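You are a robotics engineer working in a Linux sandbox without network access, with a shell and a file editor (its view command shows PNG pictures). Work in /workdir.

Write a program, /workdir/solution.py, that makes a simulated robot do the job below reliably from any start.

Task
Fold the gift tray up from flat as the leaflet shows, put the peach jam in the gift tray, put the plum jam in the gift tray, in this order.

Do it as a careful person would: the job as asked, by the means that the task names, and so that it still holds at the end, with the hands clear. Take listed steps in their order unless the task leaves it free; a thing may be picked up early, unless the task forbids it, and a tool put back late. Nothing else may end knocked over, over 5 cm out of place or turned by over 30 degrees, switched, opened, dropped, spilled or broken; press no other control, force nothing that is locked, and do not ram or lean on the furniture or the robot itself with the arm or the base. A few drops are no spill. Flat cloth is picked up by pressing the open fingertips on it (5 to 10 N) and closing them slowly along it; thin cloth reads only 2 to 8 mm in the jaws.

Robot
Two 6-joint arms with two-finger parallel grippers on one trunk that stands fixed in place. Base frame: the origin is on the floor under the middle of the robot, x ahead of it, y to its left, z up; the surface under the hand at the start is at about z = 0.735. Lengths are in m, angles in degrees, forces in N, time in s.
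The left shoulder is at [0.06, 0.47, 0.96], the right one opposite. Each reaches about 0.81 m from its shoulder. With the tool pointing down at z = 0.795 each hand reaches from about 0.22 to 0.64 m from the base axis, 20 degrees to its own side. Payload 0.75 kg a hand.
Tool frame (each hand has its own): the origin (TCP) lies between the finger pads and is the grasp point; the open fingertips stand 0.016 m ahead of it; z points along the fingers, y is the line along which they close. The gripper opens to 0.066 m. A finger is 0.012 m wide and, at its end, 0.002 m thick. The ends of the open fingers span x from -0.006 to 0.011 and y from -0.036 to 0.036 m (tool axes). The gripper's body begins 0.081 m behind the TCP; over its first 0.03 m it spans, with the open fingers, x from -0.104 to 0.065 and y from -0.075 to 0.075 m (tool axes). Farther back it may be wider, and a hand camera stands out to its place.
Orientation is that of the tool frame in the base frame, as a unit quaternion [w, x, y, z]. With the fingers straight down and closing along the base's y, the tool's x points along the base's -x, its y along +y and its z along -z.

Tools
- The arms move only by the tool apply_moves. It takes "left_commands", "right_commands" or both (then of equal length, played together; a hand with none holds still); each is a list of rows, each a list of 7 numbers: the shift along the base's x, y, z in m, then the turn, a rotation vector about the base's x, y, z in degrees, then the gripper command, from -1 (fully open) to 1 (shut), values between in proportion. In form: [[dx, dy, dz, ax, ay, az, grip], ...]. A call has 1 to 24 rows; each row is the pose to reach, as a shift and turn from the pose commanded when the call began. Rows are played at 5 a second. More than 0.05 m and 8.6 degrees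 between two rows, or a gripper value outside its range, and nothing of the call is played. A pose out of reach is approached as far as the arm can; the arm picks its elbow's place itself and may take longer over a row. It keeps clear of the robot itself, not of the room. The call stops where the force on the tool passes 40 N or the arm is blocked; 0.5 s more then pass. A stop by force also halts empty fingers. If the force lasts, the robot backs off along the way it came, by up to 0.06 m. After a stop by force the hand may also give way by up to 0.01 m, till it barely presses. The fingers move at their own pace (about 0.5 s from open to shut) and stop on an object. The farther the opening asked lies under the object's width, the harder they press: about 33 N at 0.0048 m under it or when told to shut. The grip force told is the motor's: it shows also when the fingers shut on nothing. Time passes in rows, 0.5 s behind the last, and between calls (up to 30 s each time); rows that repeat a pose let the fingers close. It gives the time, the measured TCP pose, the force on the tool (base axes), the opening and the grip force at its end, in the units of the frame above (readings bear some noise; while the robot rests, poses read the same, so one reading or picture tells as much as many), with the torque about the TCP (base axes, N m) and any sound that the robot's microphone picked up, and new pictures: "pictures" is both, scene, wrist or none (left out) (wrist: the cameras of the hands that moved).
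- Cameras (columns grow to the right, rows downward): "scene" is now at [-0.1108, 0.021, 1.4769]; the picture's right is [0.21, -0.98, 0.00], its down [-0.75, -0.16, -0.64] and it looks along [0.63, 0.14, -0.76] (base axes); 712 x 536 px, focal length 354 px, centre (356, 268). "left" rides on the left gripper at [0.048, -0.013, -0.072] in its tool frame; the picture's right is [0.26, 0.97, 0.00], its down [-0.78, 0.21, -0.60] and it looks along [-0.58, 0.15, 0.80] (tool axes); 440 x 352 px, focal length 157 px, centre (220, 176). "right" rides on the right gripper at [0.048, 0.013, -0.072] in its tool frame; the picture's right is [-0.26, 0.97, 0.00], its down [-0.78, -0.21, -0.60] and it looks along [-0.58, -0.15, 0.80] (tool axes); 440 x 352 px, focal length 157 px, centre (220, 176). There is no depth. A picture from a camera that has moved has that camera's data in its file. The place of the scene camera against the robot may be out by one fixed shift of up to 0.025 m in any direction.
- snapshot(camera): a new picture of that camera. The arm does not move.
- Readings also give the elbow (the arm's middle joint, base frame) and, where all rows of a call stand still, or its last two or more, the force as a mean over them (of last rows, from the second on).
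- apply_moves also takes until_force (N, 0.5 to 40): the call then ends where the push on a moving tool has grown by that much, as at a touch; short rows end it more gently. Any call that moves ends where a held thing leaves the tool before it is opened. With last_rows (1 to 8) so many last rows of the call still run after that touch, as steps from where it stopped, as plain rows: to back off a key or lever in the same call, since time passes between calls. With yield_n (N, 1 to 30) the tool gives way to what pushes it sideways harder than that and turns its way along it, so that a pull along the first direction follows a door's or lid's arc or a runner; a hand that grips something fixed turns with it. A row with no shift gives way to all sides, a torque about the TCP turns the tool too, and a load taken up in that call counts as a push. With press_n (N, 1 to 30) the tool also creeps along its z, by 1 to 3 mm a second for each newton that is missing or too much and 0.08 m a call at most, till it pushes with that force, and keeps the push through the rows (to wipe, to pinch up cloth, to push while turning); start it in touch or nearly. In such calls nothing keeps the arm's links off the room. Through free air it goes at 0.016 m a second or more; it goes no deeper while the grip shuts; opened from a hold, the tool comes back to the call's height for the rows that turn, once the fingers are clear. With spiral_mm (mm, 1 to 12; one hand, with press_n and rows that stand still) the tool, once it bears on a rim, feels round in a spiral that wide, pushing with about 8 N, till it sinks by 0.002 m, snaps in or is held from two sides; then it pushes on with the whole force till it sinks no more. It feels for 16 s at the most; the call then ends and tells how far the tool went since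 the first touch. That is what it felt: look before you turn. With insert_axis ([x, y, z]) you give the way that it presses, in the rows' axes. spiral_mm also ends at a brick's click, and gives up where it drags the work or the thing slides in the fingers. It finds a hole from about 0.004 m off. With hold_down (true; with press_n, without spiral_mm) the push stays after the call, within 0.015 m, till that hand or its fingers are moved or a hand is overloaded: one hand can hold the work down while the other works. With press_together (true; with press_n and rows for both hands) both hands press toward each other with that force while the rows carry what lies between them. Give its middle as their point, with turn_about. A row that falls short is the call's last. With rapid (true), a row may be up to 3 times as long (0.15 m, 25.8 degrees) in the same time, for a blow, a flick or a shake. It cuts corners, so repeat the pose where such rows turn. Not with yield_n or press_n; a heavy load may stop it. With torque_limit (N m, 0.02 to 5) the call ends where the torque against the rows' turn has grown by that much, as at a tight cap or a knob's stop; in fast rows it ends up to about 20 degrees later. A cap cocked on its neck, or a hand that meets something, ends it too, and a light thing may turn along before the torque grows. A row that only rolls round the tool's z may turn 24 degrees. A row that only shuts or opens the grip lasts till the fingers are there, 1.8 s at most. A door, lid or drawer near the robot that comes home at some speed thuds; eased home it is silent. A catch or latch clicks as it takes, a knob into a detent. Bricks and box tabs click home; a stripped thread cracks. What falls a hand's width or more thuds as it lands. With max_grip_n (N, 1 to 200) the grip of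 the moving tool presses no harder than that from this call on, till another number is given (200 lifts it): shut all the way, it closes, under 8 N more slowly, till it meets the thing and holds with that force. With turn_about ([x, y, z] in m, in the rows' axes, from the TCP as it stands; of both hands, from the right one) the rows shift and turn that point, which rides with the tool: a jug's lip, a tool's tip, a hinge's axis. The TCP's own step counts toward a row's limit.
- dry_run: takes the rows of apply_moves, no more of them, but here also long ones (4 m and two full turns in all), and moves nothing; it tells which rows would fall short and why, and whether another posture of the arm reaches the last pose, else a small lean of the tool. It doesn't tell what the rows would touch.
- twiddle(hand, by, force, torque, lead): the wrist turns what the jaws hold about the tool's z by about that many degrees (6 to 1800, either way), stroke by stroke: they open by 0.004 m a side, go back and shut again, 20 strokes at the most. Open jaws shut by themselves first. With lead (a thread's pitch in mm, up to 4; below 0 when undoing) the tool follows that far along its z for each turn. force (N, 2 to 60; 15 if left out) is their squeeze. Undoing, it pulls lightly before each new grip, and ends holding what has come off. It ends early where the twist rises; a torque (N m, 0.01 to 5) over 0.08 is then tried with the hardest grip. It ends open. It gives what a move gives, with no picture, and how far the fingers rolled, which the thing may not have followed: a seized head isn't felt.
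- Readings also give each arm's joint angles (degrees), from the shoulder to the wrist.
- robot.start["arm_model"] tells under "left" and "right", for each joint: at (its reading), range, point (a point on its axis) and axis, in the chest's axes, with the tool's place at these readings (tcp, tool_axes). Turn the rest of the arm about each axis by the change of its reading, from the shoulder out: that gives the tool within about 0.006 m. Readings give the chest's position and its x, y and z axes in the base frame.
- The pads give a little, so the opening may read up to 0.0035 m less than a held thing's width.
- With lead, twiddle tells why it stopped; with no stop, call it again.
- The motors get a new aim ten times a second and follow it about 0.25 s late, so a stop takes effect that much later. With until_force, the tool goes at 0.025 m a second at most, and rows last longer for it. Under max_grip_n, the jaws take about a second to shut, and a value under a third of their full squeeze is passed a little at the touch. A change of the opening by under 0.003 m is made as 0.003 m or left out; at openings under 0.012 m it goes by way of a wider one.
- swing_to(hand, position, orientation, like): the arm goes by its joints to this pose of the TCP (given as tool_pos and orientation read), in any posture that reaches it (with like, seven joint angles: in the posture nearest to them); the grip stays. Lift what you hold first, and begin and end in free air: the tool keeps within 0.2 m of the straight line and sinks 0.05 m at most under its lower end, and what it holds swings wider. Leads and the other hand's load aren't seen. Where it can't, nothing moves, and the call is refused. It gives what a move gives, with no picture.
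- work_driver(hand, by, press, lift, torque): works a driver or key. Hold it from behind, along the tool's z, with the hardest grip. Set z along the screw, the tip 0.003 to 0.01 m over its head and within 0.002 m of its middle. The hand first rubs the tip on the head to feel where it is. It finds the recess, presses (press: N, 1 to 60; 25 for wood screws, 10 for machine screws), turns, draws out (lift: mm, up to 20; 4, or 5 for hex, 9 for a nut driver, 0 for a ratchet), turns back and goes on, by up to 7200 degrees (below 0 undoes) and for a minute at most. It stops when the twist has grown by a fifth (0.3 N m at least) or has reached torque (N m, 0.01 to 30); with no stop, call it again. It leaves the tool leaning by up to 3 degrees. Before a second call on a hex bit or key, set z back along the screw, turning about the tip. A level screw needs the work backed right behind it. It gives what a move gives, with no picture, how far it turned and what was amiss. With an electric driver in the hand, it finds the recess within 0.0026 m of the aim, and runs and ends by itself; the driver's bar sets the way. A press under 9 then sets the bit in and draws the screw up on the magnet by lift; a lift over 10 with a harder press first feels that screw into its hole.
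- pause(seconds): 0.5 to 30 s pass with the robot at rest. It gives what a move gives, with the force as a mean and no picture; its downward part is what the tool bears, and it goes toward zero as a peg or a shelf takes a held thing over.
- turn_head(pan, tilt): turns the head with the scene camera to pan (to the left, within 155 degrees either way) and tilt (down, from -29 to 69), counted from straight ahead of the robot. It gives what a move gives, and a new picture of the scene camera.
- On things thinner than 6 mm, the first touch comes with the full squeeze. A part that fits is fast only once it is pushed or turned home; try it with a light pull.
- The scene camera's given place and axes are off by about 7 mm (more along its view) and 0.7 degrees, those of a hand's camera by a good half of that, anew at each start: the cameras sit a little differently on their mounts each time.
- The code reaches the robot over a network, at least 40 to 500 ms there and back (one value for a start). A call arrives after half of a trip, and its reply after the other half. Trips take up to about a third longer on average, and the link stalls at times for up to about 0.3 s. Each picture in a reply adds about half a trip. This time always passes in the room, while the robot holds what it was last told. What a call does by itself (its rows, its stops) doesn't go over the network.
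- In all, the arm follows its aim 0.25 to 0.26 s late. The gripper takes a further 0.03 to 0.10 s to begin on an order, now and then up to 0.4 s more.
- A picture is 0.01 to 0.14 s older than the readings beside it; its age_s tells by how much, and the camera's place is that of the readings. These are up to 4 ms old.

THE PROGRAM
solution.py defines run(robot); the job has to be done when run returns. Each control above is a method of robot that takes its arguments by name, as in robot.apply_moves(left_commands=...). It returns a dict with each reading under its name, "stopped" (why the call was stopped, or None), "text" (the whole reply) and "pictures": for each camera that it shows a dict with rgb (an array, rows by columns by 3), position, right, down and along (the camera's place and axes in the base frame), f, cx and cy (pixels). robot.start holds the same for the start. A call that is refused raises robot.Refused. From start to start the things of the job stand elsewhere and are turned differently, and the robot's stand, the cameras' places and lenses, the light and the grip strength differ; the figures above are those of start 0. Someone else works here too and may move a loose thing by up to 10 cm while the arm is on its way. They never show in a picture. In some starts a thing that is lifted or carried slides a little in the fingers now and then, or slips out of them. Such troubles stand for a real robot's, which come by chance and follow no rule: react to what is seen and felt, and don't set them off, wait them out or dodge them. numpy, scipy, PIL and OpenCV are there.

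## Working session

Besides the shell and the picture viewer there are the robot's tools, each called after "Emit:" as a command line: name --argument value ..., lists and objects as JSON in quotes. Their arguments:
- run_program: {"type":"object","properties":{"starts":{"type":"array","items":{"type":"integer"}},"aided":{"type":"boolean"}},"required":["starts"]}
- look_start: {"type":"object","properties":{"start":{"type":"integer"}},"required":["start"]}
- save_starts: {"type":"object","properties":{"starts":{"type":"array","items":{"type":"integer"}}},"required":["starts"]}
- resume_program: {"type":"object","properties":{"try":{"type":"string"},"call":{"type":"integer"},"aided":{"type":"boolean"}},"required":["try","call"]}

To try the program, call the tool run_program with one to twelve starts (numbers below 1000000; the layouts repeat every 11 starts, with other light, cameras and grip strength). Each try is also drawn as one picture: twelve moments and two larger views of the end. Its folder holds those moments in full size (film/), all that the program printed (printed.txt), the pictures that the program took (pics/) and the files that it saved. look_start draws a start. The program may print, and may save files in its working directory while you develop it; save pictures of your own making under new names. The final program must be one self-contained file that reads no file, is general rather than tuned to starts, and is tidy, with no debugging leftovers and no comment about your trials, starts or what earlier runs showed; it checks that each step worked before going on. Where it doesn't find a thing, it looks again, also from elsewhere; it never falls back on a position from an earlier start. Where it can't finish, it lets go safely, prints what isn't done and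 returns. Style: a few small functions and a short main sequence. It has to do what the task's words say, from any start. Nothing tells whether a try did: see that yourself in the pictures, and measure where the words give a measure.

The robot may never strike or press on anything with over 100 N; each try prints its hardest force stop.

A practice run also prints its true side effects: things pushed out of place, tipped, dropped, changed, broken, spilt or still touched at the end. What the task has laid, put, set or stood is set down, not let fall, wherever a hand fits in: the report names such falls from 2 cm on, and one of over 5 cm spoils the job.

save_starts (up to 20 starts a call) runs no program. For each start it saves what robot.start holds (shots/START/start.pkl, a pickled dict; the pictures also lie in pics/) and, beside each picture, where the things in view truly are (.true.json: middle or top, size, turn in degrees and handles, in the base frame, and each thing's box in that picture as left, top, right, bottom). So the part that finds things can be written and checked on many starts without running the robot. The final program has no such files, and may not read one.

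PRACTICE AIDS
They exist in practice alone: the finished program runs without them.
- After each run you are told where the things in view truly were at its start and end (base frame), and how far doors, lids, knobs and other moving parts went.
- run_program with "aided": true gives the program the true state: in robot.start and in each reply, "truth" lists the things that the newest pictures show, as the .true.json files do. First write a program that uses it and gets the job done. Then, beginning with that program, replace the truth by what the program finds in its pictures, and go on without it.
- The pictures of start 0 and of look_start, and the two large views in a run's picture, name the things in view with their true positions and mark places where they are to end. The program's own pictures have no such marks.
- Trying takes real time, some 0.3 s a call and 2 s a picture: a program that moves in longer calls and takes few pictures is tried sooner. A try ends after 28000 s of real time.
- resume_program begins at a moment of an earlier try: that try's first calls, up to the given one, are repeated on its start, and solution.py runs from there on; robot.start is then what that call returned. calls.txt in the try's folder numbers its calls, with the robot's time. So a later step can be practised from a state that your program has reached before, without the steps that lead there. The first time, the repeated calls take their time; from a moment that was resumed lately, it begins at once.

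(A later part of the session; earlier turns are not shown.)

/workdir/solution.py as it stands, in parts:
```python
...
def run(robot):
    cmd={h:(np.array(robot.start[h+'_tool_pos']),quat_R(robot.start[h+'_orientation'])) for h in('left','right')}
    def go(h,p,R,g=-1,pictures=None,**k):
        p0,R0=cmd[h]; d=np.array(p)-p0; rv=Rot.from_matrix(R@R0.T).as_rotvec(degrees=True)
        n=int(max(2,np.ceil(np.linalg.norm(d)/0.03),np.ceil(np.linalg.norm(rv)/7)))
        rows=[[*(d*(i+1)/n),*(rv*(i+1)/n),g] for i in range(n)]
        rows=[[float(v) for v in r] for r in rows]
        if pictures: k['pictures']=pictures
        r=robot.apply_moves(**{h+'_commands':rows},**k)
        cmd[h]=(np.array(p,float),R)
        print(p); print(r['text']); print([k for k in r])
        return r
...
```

Emit:
run_program --starts '[0]' --aided true

```text
start 0: the program ran to its end; ended at 12 s after 7 calls; force stops 0; side effects: none; picture: runs/002_start0/film.png
truly, at the start (base frame, m): gift tray middle [0.42, -0.012, 0.736], turned -66.0 degrees; peach jam middle [0.559, 0.241, 0.782], turned 71.0 degrees; gift tray inside top [0.423, -0.01, 0.738], turned -66.0 degrees; plum jam middle [0.461, 0.292, 0.782], turned 51.0 degrees; gift tray front wall middle [0.344, -0.047, 0.736], turned to -0.0 degrees (shut 90.0, open 0.0); gift tray right front ear middle [0.393, -0.15, 0.736], turned to -0.0 degrees (shut 90.0, open 0.0); gift tray left front ear middle [0.298, 0.058, 0.736], turned to -0.0 degrees (shut 90.0, open 0.0); gift tray right outer wall middle [0.469, -0.121, 0.736], turned to 0.0 degrees (shut 90.0, open 0.0); gift tray left outer wall middle [0.37, 0.097, 0.736], turned to 0.0 degrees (shut 90.0, open 0.0); gift tray right wall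 top middle [0.482, -0.148, 0.736], turned to -0.0 degrees (shut 90.0, open 0.0); gift tray back wall middle [0.495, 0.022, 0.736], turned to -0.0 degrees (shut 90.0, open 0.0); gift tray left wall top middle [0.358, 0.124, 0.736], turned to -0.0 degrees (shut 90.0, open 0.0); gift tray right inner wall middle [0.494, -0.175, 0.736], turned to -0.0 degrees (shut 90.0, open 0.0); gift tray right back ear middle [0.542, -0.083, 0.736], turned to -0.0 degrees (shut 90.0, open 0.0); gift tray left back ear middle [0.447, 0.126, 0.736], turned to 0.0 degrees (shut 90.0, open 0.0); gift tray left inner wall middle [0.345, 0.151, 0.736], turned to -0.0 degrees (shut 90.0, open 0.0)
truly, at the end (base frame, m): gift tray middle [0.42, -0.012, 0.736], turned -66.0 degrees; peach jam middle [0.559, 0.241, 0.782], turned 71.0 degrees; gift tray inside top [0.423, -0.01, 0.738], turned -66.0 degrees; plum jam middle [0.461, 0.292, 0.782], turned 51.0 degrees; gift tray right back ear middle [0.542, -0.083, 0.736], turned to -0.0 degrees (shut 90.0, open 0.0); gift tray right inner wall middle [0.494, -0.175, 0.736], turned to -0.0 degrees (shut 90.0, open 0.0); gift tray right wall top middle [0.482, -0.148, 0.736], turned to -0.0 degrees (shut 90.0, open 0.0); gift tray right outer wall middle [0.469, -0.121, 0.736], turned to 0.0 degrees (shut 90.0, open 0.0); gift tray right front ear middle [0.393, -0.15, 0.736], turned to -0.0 degrees (shut 90.0, open 0.0); gift tray back wall middle [0.495, 0.022, 0.736], turned to -0.0 degrees (shut 90.0, open 0.0); gift tray front wall middle [0.344, -0.047, 0.736], turned to -0.0 degrees (shut 90.0, open 0.0); leaflet middle [0.799, -0.139, 0.868], turned -81.0 degrees; gift tray left back ear middle [0.447, 0.126, 0.736], turned to 0.0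 degrees (shut 90.0, open 0.0); gift tray left outer wall middle [0.37, 0.097, 0.736], turned to 0.0 degrees (shut 90.0, open 0.0); gift tray left front ear middle [0.298, 0.058, 0.736], turned to -0.0 degrees (shut 90.0, open 0.0); gift tray left wall top middle [0.358, 0.124, 0.736], turned to -0.0 degrees (shut 90.0, open 0.0)
truly, parts that move: gift tray front wall turns from 90 (shut) to 0 (open) degrees: -0 at the start, -0 to -0 on the way, -0 at the end; gift tray right front ear turns from 90 (shut) to 0 (open) degrees: -0 at the start, -0 to -0 on the way, -0 at the end; gift tray left front ear turns from 90 (shut) to 0 (open) degrees: -0 at the start, -0 to -0 on the way, -0 at the end; gift tray right outer wall turns from 90 (shut) to 0 (open) degrees: 0 at the start, 0 to 0 on the way, 0 at the end; gift tray left outer wall turns from 90 (shut) to 0 (open) degrees: 0 at the start, 0 to 0 on the way, 0 at the end; gift tray right wall top turns from 90 (shut) to 0 (open) degrees: -0 at the start, -0 to -0 on the way, -0 at the end; gift tray back wall turns from 90 (shut) to 0 (open) degrees: -0 at the start, -0 to -0 on the way, -0 at the end; gift tray left wall top turns from 90 (shut) to 0 (open) degrees: -0 at the start, -0 to -0 on the way, -0 at the end
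: [0.461, 0.292, 0.782], 'size': [0.05, 0.05, 0.071], 'yaw': 51.0, 'tilt': 0, 'foot_top_z': [0.747, 0.818]}, {'name': 'gift tray right back ear', 'centre': [0.542, -0.083, 0.736], 'handles': [[0.546, -0.102, 0.736]], 'moves': 'turns', 'axis': [-0.91, -0.41, 0.0], 'pivot': [0.533, -0.059, 0.736], 'now': -0.0, 'shut_open': [90.0, 0.0]}, {'name': 'gift tray right inner wall', 'centre': [0.494, -0.175, 0.736], 'handles': [[0.501, -0.192, 0.736]], 'moves': 'turns', 'axis': [-0.91, -0.41, 0.0], 'pivot': [0.483, -0.151, 0.736], 'now': -0.0, 'shut_open': [90.0, 0.0]}, {'name': 'gift tray right wall top', 'centre': [0.482, -0.148, 0.736], 'moves': 'turns', 'axis': [-0.91, -0.41, 0.0], 'pivot': [0.48, -0.145, 0.736], 'now': -0.0, 'shut_open': [90.0, 0.0]}, {'name': 'gift tray right outer wall', 'centre': [0.469, -0.121, 0.736], 'moves': 'turns', 'axis': [-0.91, -0.41, 0.0], 'pivot': [0.458, -0.097, 0.736], 'now': 0.0, 'shut_open': [90.0, 0.0]}, {'name': 'gift tray right front ear', 'centre': [0.393, -0.15, 0.736], 'handles': [[0.405, -0.167, 0.736]], 'moves': 'turns', 'axis': [-0.91, -0.41, 0.0], 'pivot': [0.381, -0.129, 0.736], 'now': -0.0, 'shut_open': [90.0, 0.0]}, {'name': 'gift tray back wall', 'centre': [0.495, 0.022, 0.736], 'moves': 'turns', 'axis': [0.41, -0.91, 0.0], 'pivot': [0.471, 0.011, 0.736], 'now': -0.0, 'shut_open': [90.0, 0.0]}, {'name': 'gift tray front wall', 'centre': [0.344, -0.047, 0.736], 'moves': 'turns', 'axis': [-0.41, 0.91, 0.0], 'pivot': [0.368, -0.035, 0.736], 'now': -0.0, 'shut_open': [90.0, 0.0]}, {'name': 'leaflet', 'centre': [0.799, -0.139, 0.868], 'size': [0.42, 0.193, 0.265], 'yaw': -81.0, 'tilt': 0, 'foot_top_z': [0.735, 1.0]}, {'name': 'gift tray left back ear', 'centre': [0.447, 0.126, 0.736], 'handles': [[0.435, 0.142, 0.736]], 'moves': 'turns',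 'axis': [0.91, 0.41, 0.0], 'pivot': [0.459, 0.104, 0.736], 'now': 0.0, 'shut_open': [90.0, 0.0]}, {'name': 'gift tray left outer wall', 'centre': [0.37, 0.097, 0.736], 'moves': 'turns', 'axis': [0.91, 0.41, 0.0], 'pivot': [0.381, 0.073, 0.736], 'now': 0.0, 'shut_open': [90.0, 0.0]}, {'name': 'gift tray left front ear', 'centre': [0.298, 0.058, 0.736], 'handles': [[0.293, 0.078, 0.736]], 'moves': 'turns', 'axis': [0.91, 0.41, 0.0], 'pivot': [0.306, 0.035, 0.736], 'now': -0.0, 'shut_open': [90.0, 0.0]}, {'name': 'gift tray left wall top', 'centre': [0.358, 0.124, 0.736], 'moves': 'turns', 'axis': [0.91, 0.41, 0.0], 'pivot': [0.359, 0.121, 0.736], 'now': -0.0, 'shut_open': [90.0, 0.0]}]
```

```bash
cd /workdir; ls -R runs/002_start0; cat runs/002_start0/calls.txt; cut -c1-300 runs/002_start0/printed.txt | head -120
```

```text
runs/002_start0:
calls.txt
film
film.png
pics
printed.txt
solution.py

runs/002_start0/film:
00_0s.png
01_0s.png
02_4s.png
03_4s.png
04_4s.png
05_10s.png
06_10s.png
07_12s.png
08_12s.png
09_12s.png
10_12s.png
11_12s.png

runs/002_start0/pics:
000_left.json
000_left.png
000_right.json
000_right.png
000_scene.json
000_scene.png
002_right.json
002_right.png
002_scene.json
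002_scene.png
003_right.json
003_right.png
004_right.json
004_right.png
005_right.json
005_right.png
006_right.json
006_right.png
008_right.json
008_right.png
008_scene.json
008_scene.png
1 1.4 s apply_moves
2 3.8 s apply_moves
3 5.2 s apply_moves
4 6.7 s apply_moves
5 8.3 s apply_moves
6 10.1 s apply_moves
7 11.5 s apply_moves
[0.35, 0.45, 1.05]
clock: 1.4
left_tool_pos: [0.3525, 0.4479, 1.0492]
left_orientation: [-0.005, -0.002, 1.0, 0.0]
left_wrist_force: [9.2, -0.9, 4.6]
left_wrist_torque: [0.01, 0.29, 0.0]
left_gripper_width: 0.066
left_gripper_force: 0.1
left_joint angles: [4.3, -12.0, 0.0, 105.2, 0.1, 87.4, 4.4]
left_elbow: [0.056, 0.4698, 1.2662]
right_tool_pos: [0.35, -0.0499, 0.9808]
right_orientation: [-0.004, -0.001, 1.0, -0.006]
right_wrist_force: [-5.0, -7.1, -3.8]
right_wrist_torque: [0.18, -0.15, -0.02]
right_gripper_width: 0.066
right_gripper_force: 0.1
right_joint angles: [55.4, 33.0, 0.0, 56.8, 0.0, 91.1, 55.2]
right_elbow: [0.1811, -0.2939, 1.1789]
left joints allow a turn about the tool's z of: [170.0, -170.0]
chest position: [0.0, 0.0, 0.9599]
chest axes: [[1.0, 0.0, 0.0], [0.0, 1.0, 0.0], [0.0, 0.0, 1.0]]
head pan, tilt: [12.4, 49.9]
['stopped', 'text', 'clock', 'left_tool_pos', 'left_orientation', 'left_wrist_force', 'left_wrist_torque', 'left_gripper_width', 'left_gripper_force', 'left_joint angles', 'left_elbow', 'right_tool_pos', 'right_orientation', 'right_wrist_force', 'right_wrist_torque', 'right_gripper_width', 'right_gr
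[0.6, -0.08, 0.92]
clock: 3.8
left_tool_pos: [0.3517, 0.4483, 1.0487]
left_orientation: [-0.005, -0.002, 1.0, 0.0]
left_wrist_force: [8.4, -1.1, 2.1]
left_wrist_torque: [0.04, 0.13, 0.03]
left_gripper_width: 0.066
left_gripper_force: 0.0
left_joint angles: [4.1, -12.2, 0.0, 105.5, 0.1, 87.3, 4.3]
left_elbow: [0.055, 0.4699, 1.266]
right_tool_pos: [0.5734, -0.0776, 0.9239]
right_orientation: [0.193, -0.002, 0.981, 0.004]
right_wrist_force: [-7.8, -6.7, 0.7]
right_wrist_torque: [0.23, -0.14, 0.06]
right_gripper_width: 0.066
right_gripper_force: 0.0
right_joint angles: [41.8, 62.5, 0.0, 15.3, -14.3, 85.1, 40.5]
right_elbow: [0.2789, -0.274, 1.0459]
right hand out of reach, approached as far as the arm can: row 9 (row 9: the arm is stretched; short by 0.023 m and 2.0 degrees)
right joints allow a turn about the tool's z of: [130.0, -210.0]
chest position: [0.0, 0.0, 0.9599]
chest axes: [[1.0, 0.0, 0.0], [0.0, 1.0, 0.0], [0.0, 0.0, 1.0]]
head pan, tilt: [12.4, 49.9]
['stopped', 'text', 'clock', 'left_tool_pos', 'left_orientation', 'left_wrist_force', 'left_wrist_torque', 'left_gripper_width', 'left_gripper_force', 'left_joint angles', 'left_elbow', 'right_tool_pos', 'right_orientation', 'right_wrist_force', 'right_wrist_torque', 'right_gripper_width', 'right_gr
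[0.62, -0.14, 0.88]
clock: 5.2
left_tool_pos: [0.3515, 0.4484, 1.0486]
left_orientation: [-0.005, -0.002, 1.0, 0.0]
left_wrist_force: [7.4, -1.9, 2.6]
left_wrist_torque: [-0.02, 0.15, 0.03]
left_gripper_width: 0.066
left_gripper_force: 0.1
left_joint angles: [4.1, -12.2, 0.0, 105.5, 0.1, 87.3, 4.3]
left_elbow: [0.055, 0.4699, 1.266]
right_tool_pos: [0.5939, -0.138, 0.8659]
right_orientation: [0.267, -0.005, 0.964, -0.005]
right_wrist_force: [16.3, 12.6, -2.6]
right_wrist_torque: [-0.06, 0.14, -0.03]
right_gripper_width: 0.066
right_gripper_force: 0.1
right_joint angles: [37.7, 46.3, 0.0, 60.6, -24.4, 50.6, 48.9]
right_elbow: [0.2639, -0.3118, 1.124]
right joints allow a turn about the tool's z of: [120.0, -220.0]
chest position: [0.0, 0.0, 0.9599]
chest axes: [[1.0, 0.0, 0.0], [0.0, 1.0, 0.0], [0.0, 0.0, 1.0]]
head pan, tilt: [12.4, 49.9]
['stopped', 'text', 'clock', 'left_tool_pos', 'left_orientation', 'left_wrist_force', 'left_wrist_torque', 'left_gripper_width', 'left_gripper_force', 'left_joint angles', 'left_elbow', 'right_tool_pos', 'right_orientation', 'right_wrist_force', 'right_wrist_torque', 'right_gripper_width', 'right_gr
[0.62, -0.0, 0.88]
clock: 6.7
left_tool_pos: [0.3513, 0.4485, 1.0486]
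left_orientation: [-0.005, -0.002, 1.0, 0.0]
left_wrist_force: [6.7, -1.9, 2.7]
left_wrist_torque: [-0.02, 0.07, 0.04]
left_gripper_width: 0.066
left_gripper_force: 0.0
left_joint angles: [4.1, -12.2, 0.0, 105.6, 0.1, 87.3, 4.3]
left_elbow: [0.055, 0.4699, 1.266]
right_tool_pos: [0.5952, -0.0503, 0.887]
right_orientation: [0.281, -0.006, 0.96, 0.002]
right_wrist_force: [-7.4, -6.5, 2.1]
right_wrist_torque: [0.13, -0.2, 0.04]
right_gripper_width: 0.066
right_gripper_force: 0.1
right_joint angles: [44.4, 68.1, 0.0, 14.6, -22.9, 73.8, 45.5]
right_elbow: [0.275, -0.2601, 1.0169]
right hand out of reach, approached as far as the arm can: row 4 (row 4: joint 2 at its end (1 is at the shoulder); short by 0.022 m and 0.0 degrees)
right joints allow a turn about the tool's z of: [130.0, -220.0]
chest position: [0.0, 0.0, 0.9599]
chest axes: [[1.0, 0.0, 0.0], [0.0, 1.0, 0.0], [0.0, 0.0, 1.0]]
head pan, tilt: [12.4, 49.9]
['stopped', 'text', 'clock', 'left_tool_pos', 'left_orientation', 'left_wrist_force', 'left_wrist_torque', 'left_gripper_width', 'left_gripper_force', 'left_joint angles', 'left_elbow', 'right_tool_pos', 'right_orientation', 'right_wrist_force', 'right_wrist_torque', 'right_gripper_width', 'right_gr
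[0.4, -0.03, 0.9]
clock: 8.3
left_tool_pos: [0.3512, 0.4485, 1.0486]
left_orientation: [-0.005, -0.002, 1.0, 0.0]
left_wrist_force: [7.5, 0.3, 0.9]
left_wrist_torque: [-0.02, 0.08, 0.0]
left_gripper_width: 0.066
left_gripper_force: 0.1
left_joint angles: [4.1, -12.3, 0.0, 105.6, 0.1, 87.3, 4.3]
left_elbow: [0.055, 0.4699, 1.266]
right_tool_pos: [0.521, -0.0598, 0.8704]
right_orientation: [0.079, -0.004, 0.997, -0.007]
right_wrist_force: [2.2, 3.2, -5.2]
right_wrist_torque: [0.14, -0.3, 0.01]
right_gripper_width: 0.066
right_gripper_force: 0.0
right_joint angles: [43.8, 66.9, 0.0, 14.5, -6.7, 92.6, 42.7]
right_elbow: [0.2759, -0.2633, 1.023]
right hand out of reach, approached as far as the arm can: row 4 (row 4: the arm is stretched; short by 0.008 m and 3.0 degrees)
right joints allow a turn about the tool's z of: [130.0, -210.0]
chest position: [0.0, 0.0, 0.9599]
chest axes: [[1.0, 0.0, 0.0], [0.0, 1.0, 0.0], [0.0, 0.0, 1.0]]
head pan, tilt: [12.4, 49.9]
['stopped', 'text', 'clock', 'left_tool_pos', 'left_orientation', 'left_wrist_force', 'left_wrist_torque', 'left_gripper_width', 'left_gripper_force', 'left_joint angles', 'left_elbow', 'right_tool_pos', 'right_orientation', 'right_wrist_force', 'right_wrist_torque', 'right_gripper_width', 'right_gr
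[0.42, -0.1, 0.8]
clock: 10.1
```

```bash
cd /workdir; mkdir -p /tmp/v; cat > /tmp/mont.py <<'E'
import sys
from PIL import Image, ImageDraw
# usage: mont.py out cols scale rot180 files...
out=sys.argv[1]; cols=int(sys.argv[2]); s=float(sys.argv[3]); rot=int(sys.argv[4]); fs=sys.argv[5:]
ims=[Image.open(f).convert('RGB') for f in fs]
ims=[i.rotate(180) if rot and i.size[0]==440 else i for i in ims]
ims=[i.resize((int(i.size[0]*s),int(i.size[1]*s)),Image.LANCZOS) for i in ims]
w=max(i.size[0] for i in ims); h=max(i.size[1] for i in ims)
M=Image.new('RGB',(w*cols,h*((len(ims)+cols-1)//cols)))
for k,i in enumerate(ims):
    ImageDraw.Draw(i).text((3,3),fs[k].split('/')[-1],fill=(255,255,0))
    M.paste(i,((k%cols)*w,(k//cols)*h))
M.save(out)
E
cp /tmp/mont.py /workdir/mont.py; cd runs/002_start0/pics; python3 /tmp/mont.py /tmp/v/a.png 2 2 1 003_right.png 004_right.png 006_right.png 008_right.png
```

```text
(no output)
```

View /tmp/v/a.png

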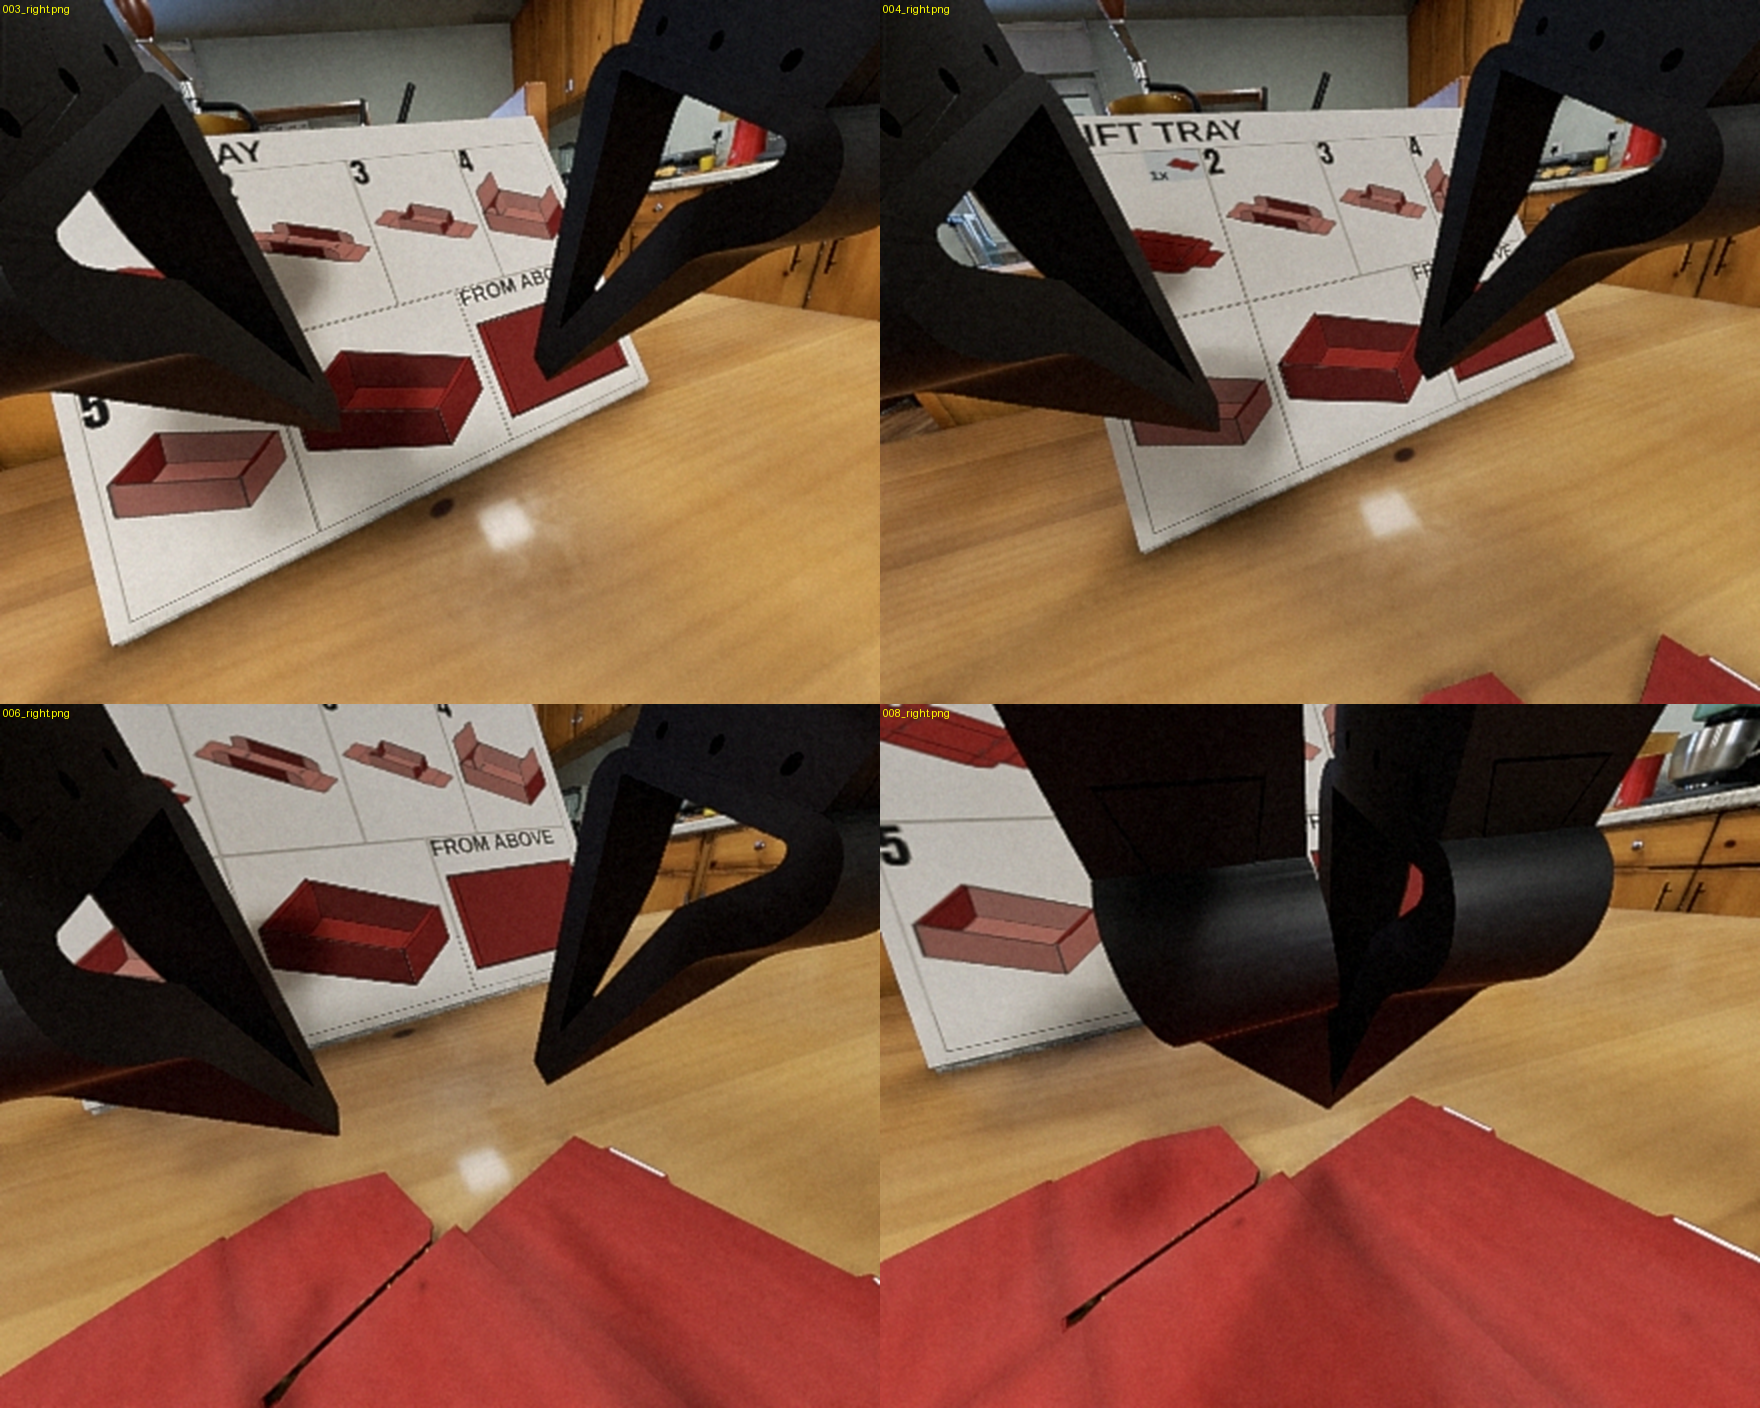

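```bash
mkdir -p /workdir/dev && cd /workdir/dev && cat > lib.py <<'E'
import numpy as np, json, pickle
from scipy.spatial.transform import Rotation as Rot
from PIL import Image
np.set_printoptions(precision=4,suppress=True,linewidth=200)
TZ=0.735
def quat_R(q): return Rot.from_quat([q[1],q[2],q[3],q[0]]).as_matrix()
def R_quat(R):
    x,y,z,w=Rot.from_matrix(R).as_quat(); return [float(w),float(x),float(y),float(z)]
DOWN=np.array([[-1,0,0],[0,1,0],[0,0,-1.]])
def rot(ax,a): ax=np.array(ax,float); return Rot.from_rotvec(ax/np.linalg.norm(ax)*np.radians(a)).as_matrix()
def rz(a): return rot([0,0,1],a)
def ry(a): return rot([0,1,0],a)
def rx(a): return rot([1,0,0],a)
def V(*a): return np.array(a,float)
def hd(a): return V(np.cos(np.radians(a)),np.sin(np.radians(a)),0)
def ori(look,az=0,tilt=0):
    """look: heading of the camera's view (tool -x) before tilting; fingers lean towards heading az by tilt"""
    return rot(hd(az-90),tilt)@rz(look)@DOWN
def rv(R): return Rot.from_matrix(R).as_rotvec(degrees=True)
class Kin:
    def __init__(s,m,chest=(0,0,0.96)):
        k=[0,1,3,4,5,6]
        s.at=np.array(m['at'])[k]; s.rng=np.array(m['range'])[k]; s.pt=np.array(m['point'])[k]+chest; s.ax=np.array(m['axis'])[k]
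        s.tcp=np.array(m['tcp'])+chest; s.R=Rot.from_matrix(np.array(m['tool_axes']).T).as_matrix()
    def fk(s,q,jac=False):
        R=np.eye(3); t=np.zeros(3); A=[];P=[]
        for i in range(6):
            A.append(R@s.ax[i]); P.append(R@s.pt[i]+t)
            Ri=rot(s.ax[i],q[i]-s.at[i]); t=t+R@(s.pt[i]-Ri@s.pt[i]); R=R@Ri
        p=R@s.tcp+t
        if jac: return p,R@s.R,np.array([np.r_[np.cross(a,p-c),a] for a,c in zip(A,P)]).T
        return p,R@s.R
    def ik(s,p,R,q0=None):
        q=np.array(s.at if q0 is None else q0,float)
        for it in range(100):
            pp,RR,J=s.fk(q,True); e=np.r_[p-pp,np.radians(rv(R@RR.T))]
            if np.abs(e).max()<1e-5: break
            dq=np.degrees(np.linalg.solve(J.T@J+1e-5*np.eye(6),J.T@e)); dq*=min(1,15/np.abs(dq).max())
            q=np.clip(q+dq,s.rng[:,0],s.rng[:,1])
        return q,np.linalg.norm(e[:3])+0.2*np.linalg.norm(e[3:])
TIP=V(0.0025,0,0.016)
class Arm:
    def __init__(s,W,name):
        s.W=W; s.n=name; r=W.last
        s.p=V(*r[name+'_tool_pos']); s.R=quat_R(r[name+'_orientation']); s.g=-1 if r[name+'_gripper_width']>0.06 else (1 if r[name+'_gripper_width']<0.005 else 1-r[name+'_gripper_width']/0.033)
    def meas(s):
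        r=s.W.last; return V(*r[s.n+'_tool_pos']),quat_R(r[s.n+'_orientation'])
    def tip(s):
        p,R=s.meas(); return p+R@TIP
    def ctip(s): return s.p+s.R@TIP
    def force(s): return V(*s.W.last[s.n+'_wrist_force'])
    def rows(s,wps,step=0.03,astep=7):
        out=[]; p,R,g=s.ctip(),s.R,s.g
        for w in wps:
            p1=V(*w[0]); R1=R if len(w)<2 or w[1] is None else w[1]; g1=g if len(w)<3 else w[2]
            v=rv(R1@R.T); n=int(max(1,np.ceil(np.linalg.norm(p1-p)/step),np.ceil(np.linalg.norm(v)/astep)))
            for i in range(1,n+1):
                Ri=Rot.from_rotvec(v*i/n,degrees=True).as_matrix()@R
                out.append((p+(p1-p)*i/n-Ri@TIP,Ri,g1))
            p,R,g=p1,R1,g1
        return out
    def rel(s,rows): return [[float(x) for x in (*(p-s.p),*rv(R@s.R.T),g)] for p,R,g in rows]
    def path(s,wps,step=0.03,astep=7,pictures=None,**k):
        rows=s.rows(wps,step,astep)
        while rows:
            ch,rows=rows[:24],rows[24:]
            kk=dict(k)
            if pictures and not rows: kk['pictures']=pictures
            r=s.W.call('apply_moves',**{s.n+'_commands':s.rel(ch)},**kk)
            s.p,s.R,s.g=ch[-1]
            s.report()
            if r['stopped'] or 'out of reach' in r['text']:
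                s.p,s.R=s.meas(); break
        return r
    def go(s,p,R=None,g=None,**k): return s.path([(p,R,s.g if g is None else g)],**k)
    def report(s):
        p,R=s.meas(); r=s.W.last
        extra=[l for l in r['text'].split('\n') if not l.startswith(('left_','right_','clock','chest','head pan','left joints','right joints'))]
        print(f"#{s.W.n} {s.n} cmd {s.ctip()*1000} d {np.round((s.tip()-s.ctip())*1000,1)} da {np.round(rv(R@s.R.T),1)} F {s.force()} w {r[s.n+'_gripper_width']}", *extra)
    def swing(s,p,R,**k):
        p=V(*p)-R@TIP
        s.W.call('swing_to',hand=s.n,position=[float(x) for x in p],orientation=R_quat(R),**k); s.p,s.R=p,R; s.report()
class World:
    def __init__(s,robot):
        s.robot=robot; s.last=robot.start; s.n=0; s.truth={t['name']:t for t in robot.start.get('truth') or []}; s.log=[]
        s.L=Arm(s,'left'); s.R=Arm(s,'right')
    def call(s,name,**k):
        r=getattr(s.robot,name)(**k)
        if name not in('snapshot','dry_run'): s.n+=1
        if 'left_tool_pos' in r: s.last=r
        if r.get('pictures'):
            for t in r.get('truth') or []: s.truth[t['name']]=t
            s.log.append(r)
        return r
    def snap(s,cam):
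        r=s.call('snapshot',camera=cam); s.show(r); return r
    def show(s,r=None):
        r=r or s.last
        T={t['name']:t for t in r.get('truth') or []}
        g=T.get('gift tray',{})
        print('   TRUTH',g.get('centre'),g.get('yaw'),g.get('tilt'),{''.join(w[0] for w in n.split()[2:]):t['now'] for n,t in sorted(T.items()) if 'now' in t})
    def tray(s):
        T=s.truth; a=V(*T['gift tray']['centre']); return a,T['gift tray']['yaw']
    def save(s): pickle.dump(s.log,open('log.pkl','wb'))
E
cat > build.sh <<'E'
#!/bin/bash
cd /workdir/dev; cat lib.py "$@" > ../solution.py
E
chmod +x build.sh
cat > reach.py <<'E'
from lib import *
d=pickle.load(open('../shots/0/start.pkl','rb'))
K=Kin(d['arm_model']['right'])
for tilt in (0,15,30,45,60):
  for z in (0.735,0.80,0.9):
    s=''
    for y in (-0.2,-0.1,-0.05,0,0.05,0.1):
        best=None
        for x in np.arange(0.25,0.8,0.01):
            az=np.degrees(np.arctan2(y+0.47,x-0.06))
            R=ori(az,az,tilt); q,e=K.ik(V(x,y,z)-R@TIP,R)
            if e<1e-3: best=x
        s+=f' y={y}: {best if best is None else round(best,2)}'
    print(tilt,z,s)
E
python3 reach.py
cat > e1.py <<'E'
def run(robot):
    W=World(robot); L,R=W.L,W.R
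    L.go([0.35,0.40,1.0],DOWN)
    for p,o in [([0.36,-0.03,0.92],ori(24)),([0.36,-0.05,0.86],ori(24)),([0.36,-0.13,0.82],ori(24)),([0.38,-0.02,0.81],ori(24)),([0.42,-0.06,0.85],ori(-66)),([0.42,-0.06,0.85],ori(114)),([0.42,-0.06,0.85],ori(54,54,30)),([0.42,-0.06,0.85],ori(-36,54,30)),([0.42,-0.06,0.85],ori(-100,54,30))]:
        R.go(p,o,pictures='wrist')
    R.go([0.35,-0.3,0.9],ori(0),g=1,pictures='both')
    for g in (0.5,0,-0.5): R.go([0.35,-0.3,0.9],ori(0),g=g,pictures='wrist')
    R.go([0.35,-0.4,0.95],ori(0),g=-1)
    for p,o in [([0.36,0.03,0.92],ori(24)),([0.36,0.06,0.84],ori(24)),([0.42,0.0,0.85],ori(-54,-54,30)),([0.42,0.0,0.85],ori(36,-54,30))]:
        L.go(p,o,pictures='wrist')
    W.save()
E
./build.sh e1.py
```

```text
0 0.735  y=-0.2: 0.58 y=-0.1: 0.52 y=-0.05: 0.48 y=0: 0.42 y=0.05: 0.34 y=0.1: None
0 0.8  y=-0.2: 0.59 y=-0.1: 0.53 y=-0.05: 0.48 y=0: 0.43 y=0.05: 0.35 y=0.1: None
0 0.9  y=-0.2: 0.57 y=-0.1: 0.51 y=-0.05: 0.46 y=0: 0.4 y=0.05: 0.32 y=0.1: None
15 0.735  y=-0.2: 0.65 y=-0.1: 0.59 y=-0.05: 0.55 y=0: 0.5 y=0.05: 0.44 y=0.1: 0.37
15 0.8  y=-0.2: 0.65 y=-0.1: 0.6 y=-0.05: 0.56 y=0: 0.51 y=0.05: 0.45 y=0.1: 0.38
15 0.9  y=-0.2: 0.64 y=-0.1: 0.58 y=-0.05: 0.54 y=0: 0.49 y=0.05: 0.43 y=0.1: 0.35
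30 0.735  y=-0.2: 0.7 y=-0.1: 0.64 y=-0.05: 0.61 y=0: 0.57 y=0.05: 0.52 y=0.1: 0.45
30 0.8  y=-0.2: 0.71 y=-0.1: 0.66 y=-0.05: 0.62 y=0: 0.58 y=0.05: 0.53 y=0.1: 0.47
30 0.9  y=-0.2: 0.7 y=-0.1: 0.65 y=-0.05: 0.61 y=0: 0.57 y=0.05: 0.52 y=0.1: 0.46
45 0.735  y=-0.2: 0.73 y=-0.1: 0.68 y=-0.05: 0.65 y=0: 0.61 y=0.05: 0.57 y=0.1: 0.51
45 0.8  y=-0.2: 0.75 y=-0.1: 0.71 y=-0.05: 0.67 y=0: 0.64 y=0.05: 0.59 y=0.1: 0.54
45 0.9  y=-0.2: 0.75 y=-0.1: 0.71 y=-0.05: 0.68 y=0: 0.64 y=0.05: 0.59 y=0.1: 0.54
60 0.735  y=-0.2: None y=-0.1: None y=-0.05: None y=0: None y=0.05: None y=0.1: None
60 0.8  y=-0.2: 0.78 y=-0.1: 0.73 y=-0.05: 0.7 y=0: 0.67 y=0.05: 0.63 y=0.1: 0.58
60 0.9  y=-0.2: 0.79 y=-0.1: 0.75 y=-0.05: 0.72 y=0: 0.69 y=0.05: 0.65 y=0.1: 0.6
```

Emit:
run_program --starts '[0]' --aided true

```text
start 0: the program ran to its end; ended at 44 s after 20 calls; force stops 0; side effects: none; picture: runs/003_start0/film.png
truly, at the start (base frame, m): gift tray middle [0.42, -0.012, 0.736], turned -66.0 degrees; peach jam middle [0.559, 0.241, 0.782], turned 71.0 degrees; gift tray inside top [0.423, -0.01, 0.738], turned -66.0 degrees; plum jam middle [0.461, 0.292, 0.782], turned 51.0 degrees; gift tray front wall middle [0.344, -0.047, 0.736], turned to -0.0 degrees (shut 90.0, open 0.0); gift tray right front ear middle [0.393, -0.15, 0.736], turned to -0.0 degrees (shut 90.0, open 0.0); gift tray left front ear middle [0.298, 0.058, 0.736], turned to -0.0 degrees (shut 90.0, open 0.0); gift tray right outer wall middle [0.469, -0.121, 0.736], turned to 0.0 degrees (shut 90.0, open 0.0); gift tray left outer wall middle [0.37, 0.097, 0.736], turned to 0.0 degrees (shut 90.0, open 0.0); gift tray right wall top middle [0.482, -0.148, 0.736], turned to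 -0.0 degrees (shut 90.0, open 0.0); gift tray back wall middle [0.495, 0.022, 0.736], turned to -0.0 degrees (shut 90.0, open 0.0); gift tray left wall top middle [0.358, 0.124, 0.736], turned to -0.0 degrees (shut 90.0, open 0.0); gift tray right inner wall middle [0.494, -0.175, 0.736], turned to -0.0 degrees (shut 90.0, open 0.0); gift tray right back ear middle [0.542, -0.083, 0.736], turned to -0.0 degrees (shut 90.0, open 0.0); gift tray left back ear middle [0.447, 0.126, 0.736], turned to 0.0 degrees (shut 90.0, open 0.0); gift tray left inner wall middle [0.345, 0.151, 0.736], turned to -0.0 degrees (shut 90.0, open 0.0)
truly, at the end (base frame, m): gift tray middle [0.42, -0.012, 0.736], turned -66.0 degrees; peach jam middle [0.559, 0.241, 0.782], turned 71.0 degrees; gift tray inside top [0.423, -0.01, 0.738], turned -66.0 degrees; plum jam middle [0.461, 0.292, 0.782], turned 51.0 degrees; gift tray back wall middle [0.495, 0.022, 0.736], turned to -0.0 degrees (shut 90.0, open 0.0); gift tray front wall middle [0.344, -0.047, 0.736], turned to -0.0 degrees (shut 90.0, open 0.0); gift tray left outer wall middle [0.37, 0.097, 0.736], turned to 0.0 degrees (shut 90.0, open 0.0); gift tray left back ear middle [0.447, 0.126, 0.736], turned to 0.0 degrees (shut 90.0, open 0.0); gift tray left front ear middle [0.298, 0.058, 0.736], turned to -0.0 degrees (shut 90.0, open 0.0); gift tray left wall top middle [0.358, 0.124, 0.736], turned to -0.0 degrees (shut 90.0, open 0.0); gift tray right outer wall middle [0.469, -0.121, 0.736], turned to 0.0 degrees (shut 90.0, open 0.0); gift tray left inner wall middle [0.345, 0.151, 0.736], turned to -0.0 degrees (shut 90.0, open 0.0); gift tray right back ear middle [0.542, -0.083, 0.736], turned to -0.0 degrees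 (shut 90.0, open 0.0); gift tray right front ear middle [0.393, -0.15, 0.736], turned to -0.0 degrees (shut 90.0, open 0.0); gift tray right wall top middle [0.482, -0.148, 0.736], turned to -0.0 degrees (shut 90.0, open 0.0); gift tray right inner wall middle [0.494, -0.175, 0.736], turned to -0.0 degrees (shut 90.0, open 0.0)
truly, parts that move: gift tray front wall turns from 90 (shut) to 0 (open) degrees: -0 at the start, -0 to -0 on the way, -0 at the end; gift tray right front ear turns from 90 (shut) to 0 (open) degrees: -0 at the start, -0 to -0 on the way, -0 at the end; gift tray left front ear turns from 90 (shut) to 0 (open) degrees: -0 at the start, -0 to -0 on the way, -0 at the end; gift tray right outer wall turns from 90 (shut) to 0 (open) degrees: 0 at the start, 0 to 0 on the way, 0 at the end; gift tray left outer wall turns from 90 (shut) to 0 (open) degrees: 0 at the start, 0 to 0 on the way, 0 at the end; gift tray right wall top turns from 90 (shut) to 0 (open) degrees: -0 at the start, -0 to -0 on the way, -0 at the end; gift tray back wall turns from 90 (shut) to 0 (open) degrees: -0 at the start, -0 to -0 on the way, -0 at the end; gift tray left wall top turns from 90 (shut) to 0 (open) degrees: -0 at the start, -0 to -0 on the way, -0 at the end
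#1 left cmd [ 350.  400. 1000.] d [ 1.3 -1.1 -1.4] da [ 0.1  1.  -0.1] F [ 9.4 -2.1  3.3] w 0.066
#2 right cmd [360. -30. 920.] d [-1.8 -2.7  4.3] da [ 0.4  0.4 -0.3] F [-10.6 -15.4  -2.5] w 0.066
#3 right cmd [360. -50. 860.] d [-2.8 -1.7 -7.2] da [-0.6  0.9  0. ] F [ 8.9 12.6 -0.4] w 0.066
#4 right cmd [ 360. -130.  820.] d [-3.7 -2.3 -7.5] da [-0.8  1.4  0. ] F [ 8.7 11.7 -4. ] w 0.066
#5 right cmd [380. -20. 810.] d [-2.3 -4.2  4.5] da [0.8 0.3 0.1] F [-11.2 -14.6  -0.9] w 0.066
#6 right cmd [420. -60. 850.] d [ -6.6  -5.2 -19.4] da [-2.8  0.9  0.5] F [-2.2 -2.7 -6.9] w 0.066
#7 right cmd [420. -60. 850.] d [-3.2 -3.7 -1.9] da [-0.6  2.3 -0.5] F [-7.8 -9.8 -1.6] w 0.066
#8 right cmd [420. -60. 850.] d [-3.1 -3.7 -0.3] da [-0.9  2.4 -0.7] F [-6.2 -5.8 -1.3] w 0.066
#9 right cmd [420. -60. 850.] d [ -2.8  -3.1 -13. ] da [-0.7  2.5  0.6] F [10.8  9.7 -3.5] w 0.066
#10 right cmd [420. -60. 850.] d [ -2.7  -4.5 -12.9] da [-1.6  0.3 -0.2] F [ 5.5  6.5 -5.7] w 0.066
#11 right cmd [420. -60. 850.] d [ -4.3  -6.6 -13.3] da [-3.2  0.9 -0.5] F [-2.8 -3.6 -5.7] w 0.066
#12 right cmd [ 350. -300.  900.] d [-0.1  2.8  0.8] da [ 0.6  0.7 -0.5] F [ 9.5  6.7 -2.7] w 0.0
#13 right cmd [ 350. -300.  900.] d [-0.3  0.9  0.9] da [0.5 0.8 0.1] F [10.6  7.4 -2.2] w 0.016
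#14 right cmd [ 350. -300.  900.] d [-0.6  0.6  0.9] da [0.5 0.8 0.1] F [ 6.4  4.3 -3.3] w 0.0328
#15 right cmd [ 350. -300.  900.] d [-1.6  0.2  1.1] da [0.5 0.8 0.1] F [10.6  5.9  0.5] w 0.0488
#16 right cmd [ 350. -400.  950.] d [-0.6  2.5  0.3] da [0.8 0.7 0.1] F [ 6.   1.6 -3.6] w 0.066
#17 left cmd [360.  30. 920.] d [-1.2  3.4  0.1] da [ 1.  -0.6 -0.1] F [-9.5 15.7 -2.9] w 0.066
#18 left cmd [360.  60. 840.] d [-3.2  3.  -7.8] da [ 1.9  0.  -0.1] F [  7.3 -10.2   0.5] w 0.066
#19 left cmd [420.   0. 850.] d [ -5.1   3.1 -18.2] da [ 1.3  1.1 -0.1] F [  7.3 -11.3  -1.1] w 0.066
#20 left cmd [420.   0. 850.] d [ -3.1   6.  -19.6] da [2.4 0.5 0.4] F [ 3.7 -2.7 -4.5] w 0.066
```

```bash
cd /workdir/runs/003_start0; ls . pics | grep -v json; cd pics; python3 /workdir/mont.py /tmp/v/a.png 4 1 0 $(ls 0*_right.png 0*left.png | grep -v 000_ | head -16)
```

```text
.:
calls.txt
film
film.png
log.pkl
pics
printed.txt
solution.py

pics:
000_left.png
000_right.png
000_scene.png
002_right.png
003_right.png
004_right.png
006_right.png
007_right.png
010_right.png
011_right.png
012_right.png
014_right.png
015_right.png
015_scene.png
016_right.png
017_right.png
018_right.png
020_left.png
022_left.png
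023_left.png
024_left.png
```

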